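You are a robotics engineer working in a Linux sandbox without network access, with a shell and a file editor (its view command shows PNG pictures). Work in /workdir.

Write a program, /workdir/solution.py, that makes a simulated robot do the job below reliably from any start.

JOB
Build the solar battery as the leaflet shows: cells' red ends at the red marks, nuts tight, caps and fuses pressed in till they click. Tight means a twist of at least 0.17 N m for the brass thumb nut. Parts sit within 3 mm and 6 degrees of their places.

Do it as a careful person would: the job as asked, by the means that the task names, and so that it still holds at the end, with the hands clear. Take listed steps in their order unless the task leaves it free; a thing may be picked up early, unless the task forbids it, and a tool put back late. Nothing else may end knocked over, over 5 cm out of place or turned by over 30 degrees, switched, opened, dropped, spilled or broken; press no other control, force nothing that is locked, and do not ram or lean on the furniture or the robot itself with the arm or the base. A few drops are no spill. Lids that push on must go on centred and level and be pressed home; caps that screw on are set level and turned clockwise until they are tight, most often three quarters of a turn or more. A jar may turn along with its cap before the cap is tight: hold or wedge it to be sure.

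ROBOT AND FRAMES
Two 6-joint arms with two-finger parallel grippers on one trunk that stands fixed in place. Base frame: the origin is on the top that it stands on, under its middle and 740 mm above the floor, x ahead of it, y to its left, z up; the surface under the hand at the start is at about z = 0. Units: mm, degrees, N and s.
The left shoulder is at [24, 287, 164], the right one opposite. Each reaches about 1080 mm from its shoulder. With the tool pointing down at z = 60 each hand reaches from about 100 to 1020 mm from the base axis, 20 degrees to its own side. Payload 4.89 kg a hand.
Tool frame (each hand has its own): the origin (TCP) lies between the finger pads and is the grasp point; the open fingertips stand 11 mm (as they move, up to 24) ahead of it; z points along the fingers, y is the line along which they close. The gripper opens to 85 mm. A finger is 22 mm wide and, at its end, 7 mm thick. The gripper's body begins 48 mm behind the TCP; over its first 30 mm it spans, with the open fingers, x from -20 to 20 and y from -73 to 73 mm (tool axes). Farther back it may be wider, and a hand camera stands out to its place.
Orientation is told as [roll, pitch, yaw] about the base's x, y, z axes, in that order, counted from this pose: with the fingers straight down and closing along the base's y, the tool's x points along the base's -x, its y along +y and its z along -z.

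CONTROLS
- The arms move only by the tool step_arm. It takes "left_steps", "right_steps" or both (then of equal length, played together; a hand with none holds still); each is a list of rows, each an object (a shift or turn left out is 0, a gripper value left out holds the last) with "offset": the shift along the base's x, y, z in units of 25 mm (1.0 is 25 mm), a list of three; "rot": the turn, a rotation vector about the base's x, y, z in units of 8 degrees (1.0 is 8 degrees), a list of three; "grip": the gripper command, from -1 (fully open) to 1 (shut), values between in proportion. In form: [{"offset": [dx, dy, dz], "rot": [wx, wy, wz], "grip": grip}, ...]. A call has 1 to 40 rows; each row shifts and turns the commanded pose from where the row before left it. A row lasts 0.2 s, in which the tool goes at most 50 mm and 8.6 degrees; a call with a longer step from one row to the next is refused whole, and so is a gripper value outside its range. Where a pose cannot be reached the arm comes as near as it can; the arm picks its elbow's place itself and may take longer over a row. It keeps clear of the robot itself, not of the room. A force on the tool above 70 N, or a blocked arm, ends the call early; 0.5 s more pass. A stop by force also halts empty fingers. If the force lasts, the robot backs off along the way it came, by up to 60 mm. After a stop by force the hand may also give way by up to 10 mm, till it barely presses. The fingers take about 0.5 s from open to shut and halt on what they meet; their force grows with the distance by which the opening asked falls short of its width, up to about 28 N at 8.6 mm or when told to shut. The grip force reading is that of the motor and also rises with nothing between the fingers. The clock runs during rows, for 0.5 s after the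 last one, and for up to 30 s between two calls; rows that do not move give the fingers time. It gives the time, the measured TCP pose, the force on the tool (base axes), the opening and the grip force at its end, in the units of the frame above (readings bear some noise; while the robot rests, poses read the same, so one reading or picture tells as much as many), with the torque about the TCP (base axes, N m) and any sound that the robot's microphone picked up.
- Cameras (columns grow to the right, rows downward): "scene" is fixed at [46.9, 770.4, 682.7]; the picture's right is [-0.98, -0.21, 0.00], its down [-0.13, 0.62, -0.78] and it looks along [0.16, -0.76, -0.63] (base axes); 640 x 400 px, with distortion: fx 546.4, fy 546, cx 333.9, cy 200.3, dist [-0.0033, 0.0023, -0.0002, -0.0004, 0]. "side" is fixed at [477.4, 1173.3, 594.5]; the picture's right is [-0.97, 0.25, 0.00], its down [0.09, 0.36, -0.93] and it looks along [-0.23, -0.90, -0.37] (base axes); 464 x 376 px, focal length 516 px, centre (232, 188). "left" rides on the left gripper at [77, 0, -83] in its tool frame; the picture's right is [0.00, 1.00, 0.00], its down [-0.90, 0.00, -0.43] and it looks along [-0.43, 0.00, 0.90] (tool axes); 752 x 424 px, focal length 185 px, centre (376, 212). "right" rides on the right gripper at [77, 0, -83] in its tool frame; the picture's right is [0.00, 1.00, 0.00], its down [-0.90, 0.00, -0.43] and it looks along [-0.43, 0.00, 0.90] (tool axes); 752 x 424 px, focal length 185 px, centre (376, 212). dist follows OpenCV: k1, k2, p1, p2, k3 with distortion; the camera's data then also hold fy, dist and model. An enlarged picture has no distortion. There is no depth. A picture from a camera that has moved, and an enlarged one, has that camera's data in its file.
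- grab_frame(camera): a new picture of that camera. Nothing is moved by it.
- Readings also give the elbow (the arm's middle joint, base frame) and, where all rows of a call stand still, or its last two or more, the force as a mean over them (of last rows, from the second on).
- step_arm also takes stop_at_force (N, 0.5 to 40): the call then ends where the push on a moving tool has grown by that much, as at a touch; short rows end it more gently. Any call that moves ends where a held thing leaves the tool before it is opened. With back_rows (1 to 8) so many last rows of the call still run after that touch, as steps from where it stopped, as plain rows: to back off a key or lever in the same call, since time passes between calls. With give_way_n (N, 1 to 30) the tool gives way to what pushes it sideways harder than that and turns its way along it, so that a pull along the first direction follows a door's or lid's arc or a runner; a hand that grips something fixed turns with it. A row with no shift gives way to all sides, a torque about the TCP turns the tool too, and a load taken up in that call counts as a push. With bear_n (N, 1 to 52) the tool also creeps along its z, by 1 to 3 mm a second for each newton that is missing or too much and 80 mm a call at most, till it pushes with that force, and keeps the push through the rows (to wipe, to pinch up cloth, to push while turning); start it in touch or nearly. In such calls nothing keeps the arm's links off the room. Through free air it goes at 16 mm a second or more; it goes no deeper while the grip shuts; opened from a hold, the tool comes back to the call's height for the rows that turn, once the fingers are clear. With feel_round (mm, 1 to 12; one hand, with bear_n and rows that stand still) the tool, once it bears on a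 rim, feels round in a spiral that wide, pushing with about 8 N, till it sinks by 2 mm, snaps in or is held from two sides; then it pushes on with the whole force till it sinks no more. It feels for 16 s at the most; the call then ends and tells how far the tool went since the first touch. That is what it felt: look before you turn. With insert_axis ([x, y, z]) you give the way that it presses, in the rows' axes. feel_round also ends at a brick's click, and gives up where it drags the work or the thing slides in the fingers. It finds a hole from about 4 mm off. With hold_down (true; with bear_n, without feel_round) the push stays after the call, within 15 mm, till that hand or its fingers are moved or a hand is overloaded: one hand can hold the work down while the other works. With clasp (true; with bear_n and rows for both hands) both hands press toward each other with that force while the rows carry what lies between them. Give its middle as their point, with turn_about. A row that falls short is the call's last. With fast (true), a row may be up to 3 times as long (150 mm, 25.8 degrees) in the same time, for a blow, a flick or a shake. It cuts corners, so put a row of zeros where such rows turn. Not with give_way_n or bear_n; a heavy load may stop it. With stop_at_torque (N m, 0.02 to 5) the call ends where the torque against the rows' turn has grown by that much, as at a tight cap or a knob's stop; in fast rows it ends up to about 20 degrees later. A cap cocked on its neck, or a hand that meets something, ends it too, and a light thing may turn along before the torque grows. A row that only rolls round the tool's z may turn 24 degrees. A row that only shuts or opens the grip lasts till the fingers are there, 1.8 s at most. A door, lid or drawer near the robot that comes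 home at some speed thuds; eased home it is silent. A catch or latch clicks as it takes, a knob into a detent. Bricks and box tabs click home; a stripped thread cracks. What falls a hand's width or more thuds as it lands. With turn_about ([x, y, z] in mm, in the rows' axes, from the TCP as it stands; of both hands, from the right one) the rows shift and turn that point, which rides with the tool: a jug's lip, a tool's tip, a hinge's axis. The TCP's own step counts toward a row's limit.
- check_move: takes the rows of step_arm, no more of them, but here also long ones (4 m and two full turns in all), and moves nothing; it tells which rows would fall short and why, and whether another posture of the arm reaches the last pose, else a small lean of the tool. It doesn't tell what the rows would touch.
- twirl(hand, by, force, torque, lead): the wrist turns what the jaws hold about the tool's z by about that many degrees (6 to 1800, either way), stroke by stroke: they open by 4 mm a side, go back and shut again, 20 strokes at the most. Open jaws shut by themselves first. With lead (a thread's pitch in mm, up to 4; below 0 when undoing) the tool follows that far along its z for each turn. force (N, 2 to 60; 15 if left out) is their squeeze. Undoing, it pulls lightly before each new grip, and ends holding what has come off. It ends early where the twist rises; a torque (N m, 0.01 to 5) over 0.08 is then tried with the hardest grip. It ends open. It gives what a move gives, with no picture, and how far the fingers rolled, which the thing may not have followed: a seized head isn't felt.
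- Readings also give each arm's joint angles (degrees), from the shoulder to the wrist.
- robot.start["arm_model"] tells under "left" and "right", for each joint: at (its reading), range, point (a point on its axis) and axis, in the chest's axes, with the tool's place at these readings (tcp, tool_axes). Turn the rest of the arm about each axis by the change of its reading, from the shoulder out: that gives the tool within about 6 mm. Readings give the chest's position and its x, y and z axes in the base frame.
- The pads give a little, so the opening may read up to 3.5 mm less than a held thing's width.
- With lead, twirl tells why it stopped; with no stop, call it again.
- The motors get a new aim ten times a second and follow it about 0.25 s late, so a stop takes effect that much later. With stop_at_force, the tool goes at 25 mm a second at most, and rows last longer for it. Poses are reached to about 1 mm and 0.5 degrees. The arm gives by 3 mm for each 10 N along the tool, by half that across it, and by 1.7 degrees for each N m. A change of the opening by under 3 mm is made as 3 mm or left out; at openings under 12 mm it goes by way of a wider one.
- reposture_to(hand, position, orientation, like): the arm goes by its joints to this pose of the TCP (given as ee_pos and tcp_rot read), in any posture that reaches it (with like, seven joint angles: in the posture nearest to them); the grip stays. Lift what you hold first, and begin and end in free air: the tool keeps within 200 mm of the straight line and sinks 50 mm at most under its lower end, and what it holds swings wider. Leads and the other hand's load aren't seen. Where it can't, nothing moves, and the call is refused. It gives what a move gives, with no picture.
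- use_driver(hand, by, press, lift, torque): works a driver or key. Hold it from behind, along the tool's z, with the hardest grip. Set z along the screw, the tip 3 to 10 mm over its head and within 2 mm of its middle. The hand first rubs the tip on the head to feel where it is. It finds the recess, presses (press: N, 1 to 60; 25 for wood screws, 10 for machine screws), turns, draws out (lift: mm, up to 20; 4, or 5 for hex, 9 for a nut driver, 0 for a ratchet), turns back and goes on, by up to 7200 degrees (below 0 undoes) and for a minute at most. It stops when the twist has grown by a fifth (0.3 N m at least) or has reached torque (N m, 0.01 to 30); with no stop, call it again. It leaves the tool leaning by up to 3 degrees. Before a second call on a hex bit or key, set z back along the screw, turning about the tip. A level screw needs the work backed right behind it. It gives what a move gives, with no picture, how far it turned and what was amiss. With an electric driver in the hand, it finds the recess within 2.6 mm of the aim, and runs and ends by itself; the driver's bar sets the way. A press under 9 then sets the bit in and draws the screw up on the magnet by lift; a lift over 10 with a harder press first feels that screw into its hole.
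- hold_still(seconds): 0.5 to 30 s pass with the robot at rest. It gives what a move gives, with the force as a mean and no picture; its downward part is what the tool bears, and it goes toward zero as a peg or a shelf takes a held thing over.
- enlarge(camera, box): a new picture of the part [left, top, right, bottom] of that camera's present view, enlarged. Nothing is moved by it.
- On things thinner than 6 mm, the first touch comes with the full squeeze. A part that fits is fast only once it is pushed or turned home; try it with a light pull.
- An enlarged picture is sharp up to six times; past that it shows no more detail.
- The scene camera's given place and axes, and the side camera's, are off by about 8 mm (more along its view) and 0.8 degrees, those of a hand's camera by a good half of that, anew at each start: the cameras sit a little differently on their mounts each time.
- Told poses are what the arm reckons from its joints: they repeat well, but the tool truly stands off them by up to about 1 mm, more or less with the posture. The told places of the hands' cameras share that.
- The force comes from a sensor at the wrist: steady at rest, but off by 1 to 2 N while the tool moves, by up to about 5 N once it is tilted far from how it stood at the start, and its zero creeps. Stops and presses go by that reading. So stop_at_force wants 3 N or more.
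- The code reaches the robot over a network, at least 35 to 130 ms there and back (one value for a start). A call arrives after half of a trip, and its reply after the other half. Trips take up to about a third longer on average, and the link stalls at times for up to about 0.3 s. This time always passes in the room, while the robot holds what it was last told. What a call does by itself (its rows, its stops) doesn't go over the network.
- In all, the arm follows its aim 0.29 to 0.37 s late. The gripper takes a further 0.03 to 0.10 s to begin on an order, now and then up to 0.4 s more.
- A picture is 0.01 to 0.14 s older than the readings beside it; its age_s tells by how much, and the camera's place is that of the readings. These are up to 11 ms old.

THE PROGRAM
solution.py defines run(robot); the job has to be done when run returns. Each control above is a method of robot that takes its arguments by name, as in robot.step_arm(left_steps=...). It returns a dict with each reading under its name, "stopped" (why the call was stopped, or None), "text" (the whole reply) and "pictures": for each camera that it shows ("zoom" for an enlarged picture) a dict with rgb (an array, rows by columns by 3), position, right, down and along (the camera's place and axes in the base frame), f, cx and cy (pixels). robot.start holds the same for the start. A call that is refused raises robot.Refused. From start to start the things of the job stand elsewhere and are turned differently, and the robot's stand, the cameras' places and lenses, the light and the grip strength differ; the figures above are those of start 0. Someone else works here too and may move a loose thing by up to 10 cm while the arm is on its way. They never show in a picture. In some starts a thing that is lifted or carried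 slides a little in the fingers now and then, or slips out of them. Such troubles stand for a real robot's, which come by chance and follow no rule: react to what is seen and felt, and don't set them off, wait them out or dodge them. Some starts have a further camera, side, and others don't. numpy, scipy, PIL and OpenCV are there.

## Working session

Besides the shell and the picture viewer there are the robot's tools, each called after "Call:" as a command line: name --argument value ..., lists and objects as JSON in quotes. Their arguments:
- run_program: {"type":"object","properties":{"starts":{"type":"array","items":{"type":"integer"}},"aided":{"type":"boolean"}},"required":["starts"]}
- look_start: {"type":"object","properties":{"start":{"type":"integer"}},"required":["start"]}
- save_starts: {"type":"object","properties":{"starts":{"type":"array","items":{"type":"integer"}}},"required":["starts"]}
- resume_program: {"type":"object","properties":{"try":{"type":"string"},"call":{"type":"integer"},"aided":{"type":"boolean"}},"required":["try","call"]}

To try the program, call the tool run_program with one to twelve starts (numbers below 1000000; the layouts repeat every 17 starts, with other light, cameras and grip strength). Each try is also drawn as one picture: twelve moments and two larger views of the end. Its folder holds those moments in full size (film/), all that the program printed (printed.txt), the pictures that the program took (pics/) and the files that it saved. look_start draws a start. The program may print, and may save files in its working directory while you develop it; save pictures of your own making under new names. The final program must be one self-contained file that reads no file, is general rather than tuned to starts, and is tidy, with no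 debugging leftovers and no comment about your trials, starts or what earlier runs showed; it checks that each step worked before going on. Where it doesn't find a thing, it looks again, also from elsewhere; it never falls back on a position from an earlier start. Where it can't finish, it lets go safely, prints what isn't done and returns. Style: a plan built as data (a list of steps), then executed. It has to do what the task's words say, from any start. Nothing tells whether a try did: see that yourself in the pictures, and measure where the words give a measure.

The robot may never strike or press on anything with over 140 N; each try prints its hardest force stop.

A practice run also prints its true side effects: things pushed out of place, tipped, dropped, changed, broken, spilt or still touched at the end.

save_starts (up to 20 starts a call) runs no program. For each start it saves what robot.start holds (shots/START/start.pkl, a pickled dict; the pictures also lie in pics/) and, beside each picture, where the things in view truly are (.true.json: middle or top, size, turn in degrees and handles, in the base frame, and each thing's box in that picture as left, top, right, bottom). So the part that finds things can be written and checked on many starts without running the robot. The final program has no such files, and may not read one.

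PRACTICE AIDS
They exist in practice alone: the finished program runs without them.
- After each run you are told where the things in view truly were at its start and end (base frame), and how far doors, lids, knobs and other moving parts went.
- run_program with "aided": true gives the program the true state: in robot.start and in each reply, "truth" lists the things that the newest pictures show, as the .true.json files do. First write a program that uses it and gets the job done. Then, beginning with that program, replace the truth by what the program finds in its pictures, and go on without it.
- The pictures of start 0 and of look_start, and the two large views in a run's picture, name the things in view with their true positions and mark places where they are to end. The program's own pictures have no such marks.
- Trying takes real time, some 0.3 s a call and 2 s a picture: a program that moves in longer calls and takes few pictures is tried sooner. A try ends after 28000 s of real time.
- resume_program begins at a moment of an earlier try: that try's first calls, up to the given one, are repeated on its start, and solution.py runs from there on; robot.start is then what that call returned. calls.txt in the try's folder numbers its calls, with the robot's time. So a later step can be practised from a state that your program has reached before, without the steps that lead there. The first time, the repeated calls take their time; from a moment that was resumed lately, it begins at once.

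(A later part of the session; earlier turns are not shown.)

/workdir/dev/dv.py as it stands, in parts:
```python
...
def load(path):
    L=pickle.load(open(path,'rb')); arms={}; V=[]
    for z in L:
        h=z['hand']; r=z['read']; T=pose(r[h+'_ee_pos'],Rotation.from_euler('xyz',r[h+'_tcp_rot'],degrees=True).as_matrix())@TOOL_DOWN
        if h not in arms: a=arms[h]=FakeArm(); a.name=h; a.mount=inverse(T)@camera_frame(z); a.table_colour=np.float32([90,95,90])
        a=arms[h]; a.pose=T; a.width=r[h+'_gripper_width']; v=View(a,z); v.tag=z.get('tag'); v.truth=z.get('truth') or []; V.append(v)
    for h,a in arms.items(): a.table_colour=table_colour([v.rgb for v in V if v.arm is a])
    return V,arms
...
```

```bash
cd /workdir; cat > dev/t80.py <<'E'
import pickle,glob,sys,numpy as np
np.set_printoptions(precision=0,suppress=True,linewidth=200)
for d in sorted(glob.glob('/workdir/shots/*'),key=lambda d:(int(d.split('/')[-1])%17,int(d.split('/')[-1]))):
    n=int(d.split('/')[-1])
    if len(sys.argv)>1 and n<int(sys.argv[1]): continue
    try: s=pickle.load(open(d+'/start.pkl','rb'))
    except Exception as e: continue
    print(n%17,n,*[f"{h[0]} {np.array(s[h+'_ee_pos'])} {np.array(s[h+'_joint angles'])} e{s[h+'_elbow'][2]:.0f}".replace('. ',' ').replace('  ',' ').replace('  ',' ') for h in('left','right')])
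E
python3 dev/t80.py; python3 - <<'E'
import pickle,numpy as np
s=pickle.load(open('/workdir/shots/188/start.pkl','rb'))
print([k for k in s]); 
for h in ('left','right'):
  m=s['arm_model'][h]; print({k:np.round(v,2).tolist() for k,v in m.items()})
E
```

```text
0 0 l [540 154 282.] [15 6 0 93 99 90 15.] e587 r [ 543 -386 362.] [-12 -4 0 91 88 90 -12.] e588
1 1 l [208 923 292.] [-88 2 0 96 98 90 -89.] e589 r [474 24 312.] [34 14 0 80 93 90 34.] e577
1 18 l [207 920 361.] [-88 2 0 86 88 90 -88.] e589 r [381 75 365.] [44 11 0 75 86 90 44.] e581
1 35 l [333 511 330.] [-46 -33 0 116 82 90 -46.] e519 r [468 82 353.] [39 20 0 66 86 90 39.] e565
1 52 l [206 929 268.] [-89 4 0 98 102 90 -89.] e588 r [389 8 375.] [38 4 0 82 86 90 38.] e588
1 188 l [350 892 283.] [136 -86 0 52 -33 90 136.] e197 r [467 88 350.] [39 20 0 66 86 90 40.] e563
1 1004 l [207 924 272.] [-88 3 0 98 101 90 -88.] e588 r [387 32 364.] [40 7 0 80 87 90 40.] e586
1 1021 l [208 912 325.] [-88 1 0 93 93 90 -88.] e589 r [385 50 355.] [42 9 0 79 88 90 42.] e584
1 1038 l [207 917 304.] [-88 2 0 95 96 90 -88.] e589 r [475 10 318.] [33 12 0 80 93 90 33.] e579
1 1055 l [208 916 300.] [-88 1 0 95 97 90 -88.] e589 r [387 31 354.] [40 7 0 82 88 90 40.] e586
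1 1072 l [207 923 311.] [-89 2 0 93 95 90 -88.] e589 r [388 26 353.] [40 6 0 83 89 90 40.] e587
1 1089 l [206 930 373.] [-89 3 0 83 86 90 -89.] e589 r [475 6 277.] [33 12 0 86 99 90 33.] e579
1 1106 l [208 914 290.] [-88 1 0 97 98 90 -88.] e589 r [384 56 316.] [42 9 0 84 94 90 42.] e583
1 1123 l [208 913 354.] [-88 1 0 88 89 90 -88.] e589 r [384 59 354.] [43 10 0 78 88 90 43.] e583
1 1140 l [207 917 340.] [-88 1 0 90 91 90 -88.] e589 r [387 33 340.] [40 7 0 84 91 90 40.] e586
1 1157 l [207 920 322.] [-88 2 0 92 94 90 -88.] e589 r [472 50 295.] [36 16 0 79 95 90 36.] e572
1 1174 l [208 914 321.] [-88 1 0 93 94 90 -88.] e589 r [472 48 298.] [36 16 0 79 95 90 36.] e572
1 1191 l [206 925 367.] [-89 2 0 85 87 90 -89.] e589 r [389 -0 365.] [37 3 0 84 87 90 37.] e588
1 1208 l [207 920 269.] [-88 3 0 99 102 90 -88.] e589 r [474 25 270.] [34 14 0 85 99 90 34.] e576
2 2 l [551 104 302.] [19 11 0 85 95 90 20.] e582 r [ 574 -361 300.] [-8 1 0 95 97 90 -8.] e589
3 3 l [533 176 355.] [13 3 0 86 89 90 13.] e588 r [ 512 -316 320.] [ -4 -6 0 100 94 90 -4.] e586
4 4 l [535 170 331.] [13 4 0 88 92 90 13.] e588 r [ 520 -306 336.] [-2 -5 0 96 91 90 -3.] e587
5 5 l [649 436 285.] [-15 12 0 86 98 90 -15.] e580 r [ 548 -118 296.] [18 9 0 88 97 90 18.] e584
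5 22 l [638 392 345.] [-11 10 0 80 89 90 -11.] e583 r [ 535 -168 366.] [14 4 0 83 87 90 14.] e588
6 6 l [543 140 353.] [16 7 0 82 89 90 16.] e586 r [ 549 -369 376.] [-10 -2 0 88 86 90 -10.] e589
7 7 l [351 889 303.] [-72 6 0 90 96 90 -72.] e587 r [474 25 324.] [34 14 0 78 92 90 34.] e577
7 1010 l [350 898 366.] [-73 7 0 80 87 90 -73.] e586 r [386 41 309.] [41 8 0 87 95 90 41.] e585
7 1027 l [350 897 345.] [-73 7 0 83 90 90 -73.] e586 r [386 40 321.] [41 8 0 86 93 90 41.] e585
7 1044 l [350 895 337.] [-72 6 0 85 91 90 -72.] e586 r [474 28 306.] [35 14 0 80 94 90 35.] e576
7 1061 l [350 897 321.] [-73 7 0 86 93 90 -73.] e586 r [388 27 360.] [40 6 0 82 88 90 40.] e587
7 1078 l [354 518 274.] [-44 -30 0 122 92 90 -44.] e533 r [386 45 346.] [41 8 0 82 90 90 41.] e585
7 1095 l [350 899 354.] [-73 7 0 82 88 90 -73.] e586 r [474 19 314.] [34 13 0 80 93 90 34.] e578
8 8 l [609 123 275.] [16 17 0 81 98 90 16.] e571 r [ 588 -376 270.] [-10 4 0 98 101 90 -10.] e588
9 9 l [555 81 333.] [22 13 0 78 90 90 22.] e579 r [ 549 -328 318.] [-5 -2 0 96 94 90 -5.] e589
10 10 l [546 131 310.] [17 8 0 87 95 90 17.] e585 r [ 573 -425 348.] [-16 0 0 89 90 90 -16.] e589
11 11 l [541 148 356.] [16 6 0 82 88 90 16.] e587 r [ 460 -390 342.] [-15 -16 0 104 88 90 -15.] e574
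12 12 l [602 226 352.] [ 6 9 0 79 88 90 6.] e583 r [ 517 -317 357.] [-4 -6 0 94 88 90 -4.] e587
13 13 l [550 110 328.] [19 10 0 82 92 90 19.] e583 r [ 634 -394 294.] [-11 9 0 88 97 90 -11.] e583
14 14 l [497 414 331.] [-17 -10 0 102 91 90 -17.] e582 r [558 -66 313.] [23 14 0 79 93 90 23.] e576
15 15 l [546 130 314.] [17 8 0 86 94 90 17.] e585 r [ 490 -389 310.] [-14 -11 0 105 94 90 -14.] e581
16 16 l [588 162 320.] [13 11 0 82 93 90 13.] e581 r [ 601 -295 318.] [-1 6 0 87 94 90 -1.] e586
['stopped', 'text', 'clock', 'left_ee_pos', 'left_tcp_rot', 'left_ft_force', 'left_ft_torque', 'left_gripper_width', 'left_grip_force', 'left_joint angles', 'left_elbow', 'right_ee_pos', 'right_tcp_rot', 'right_ft_force', 'right_ft_torque', 'right_gripper_width', 'right_grip_force', 'right_joint angles', 'right_elbow', 'chest position', 'chest axes', 'pictures', 'arm_model']Traceback (most recent call last):
  File "<stdin>", line 5, in <module>
    return _wrapfunc(a, 'round', decimals=decimals, out=out)
    return _wrapit(obj, method, *args, **kwds)
    result = getattr(arr, method)(*args, **kwds)
numpy._core._exceptions._UFuncOutputCastingError: Cannot cast ufunc 'multiply' output from dtype('float64') to dtype('bool') with casting rule 'same_kind'
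```

```bash
cd /workdir; python3 - <<'E'
import pickle,numpy as np
for n in (188,1010):
  s=pickle.load(open(f'/workdir/shots/{n}/start.pkl','rb'))
  m=s['arm_model']['left']; print(n,s['chest position'],s['left_elbow'],s['left_tcp_rot'])
  for k,v in m.items(): print('  ',k,v)
  print({k:np.round(p['position']) for k,p in s['pictures'].items()})
E
grep -l reposture dev/*.py
```

```text
188 [0.2, 0.0, 163.9] [358.1, 721.9, 196.9] [0.0, 0.0, 0.0]
   at [135.59, -85.55, 0.0, 52.38, -33.14, 90.0, 135.58]
   range [[-170.0, 170.0], [-95.0, 112.0], [0.0, 0.0], [2.0, 164.0], [-66.0, 273.0], [-170.0, 170.0], [-175.0, 175.0]]
   point [[60.0, 420.0, 0.0], [-36.6, 518.6, 0.0], [-36.6, 518.6, 0.0], [357.8, 721.5, 33.0], [511.0, 871.6, 361.1], [422.1, 962.4, 361.1], [350.7, 892.3, 261.1]]
   axis [[0.0, 0.0, -1.0], [0.6998, -0.7143, 0.0], [0.0, 0.0, 0.0], [0.6998, -0.7143, 0.0], [-0.6998, 0.7143, 0.0], [-0.7143, -0.6998, 0.0006], [0.0005, 0.0004, 1.0]]
   slides [False, False, False, False, False, False, False]
   tcp [350.6, 892.3, 119.1]
   tool_axes [[-1.0, 0.0001, 0.0005], [0.0001, 1.0, -0.0004], [-0.0005, -0.0004, -1.0]]
{'scene': array([  95., -303.,  871.]), 'right': array([390.,  88., 433.]), 'left': array([275., 892., 366.]), 'side': array([-354., 1512.,  623.])}
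1010 [-0.0, -0.1, 164.2] [81.8, 467.0, 586.2] [0.0, 0.0, 0.0]
   at [-72.62, 6.97, 0.0, 79.86, 86.83, 89.99, -72.61]
   range [[-170.0, 170.0], [-95.0, 112.0], [0.0, 0.0], [2.0, 164.0], [-66.0, 273.0], [-170.0, 170.0], [-175.0, 175.0]]
   point [[60.0, 420.0, 0.0], [191.7, 378.8, 0.0], [191.7, 378.8, 0.0], [82.1, 467.1, 421.9], [199.0, 840.7, 443.6], [320.2, 802.7, 443.6], [350.1, 898.2, 343.6]]
   axis [[0.0, 0.0, -1.0], [-0.9543, 0.2988, 0.0], [0.0, 0.0, 0.0], [-0.9543, 0.2988, 0.0], [0.9543, -0.2988, 0.0], [0.2988, 0.9543, 0.0], [-0.0001, 0.0001, 1.0]]
   slides [False, False, False, False, False, False, False]
   tcp [350.1, 898.1, 201.5]
   tool_axes [[-1.0, -0.0001, -0.0001], [-0.0001, 1.0, -0.0001], [0.0001, -0.0001, -1.0]]
{'scene': array([-99.,  36., 838.]), 'right': array([309.,  42., 393.]), 'left': array([274., 900., 448.]), 'side': array([ 251., 1332.,  551.])}
```

```bash
cd /workdir; ls shots/188/pics; python3 - <<'E'
import cv2,numpy as np
a=cv2.imread('/workdir/shots/188/pics/000_scene.png'); b=cv2.imread('/workdir/shots/188/pics/000_side.png')
b=cv2.resize(b,(int(b.shape[1]*a.shape[0]/b.shape[0]),a.shape[0]))
cv2.imwrite('/workdir/view/m.png',np.hstack([a,b]))
E
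```

```text
000_left.json
000_left.png
000_left.true.json
000_right.json
000_right.png
000_right.true.json
000_scene.json
000_scene.png
000_scene.true.json
000_side.json
000_side.png
000_side.true.json
```

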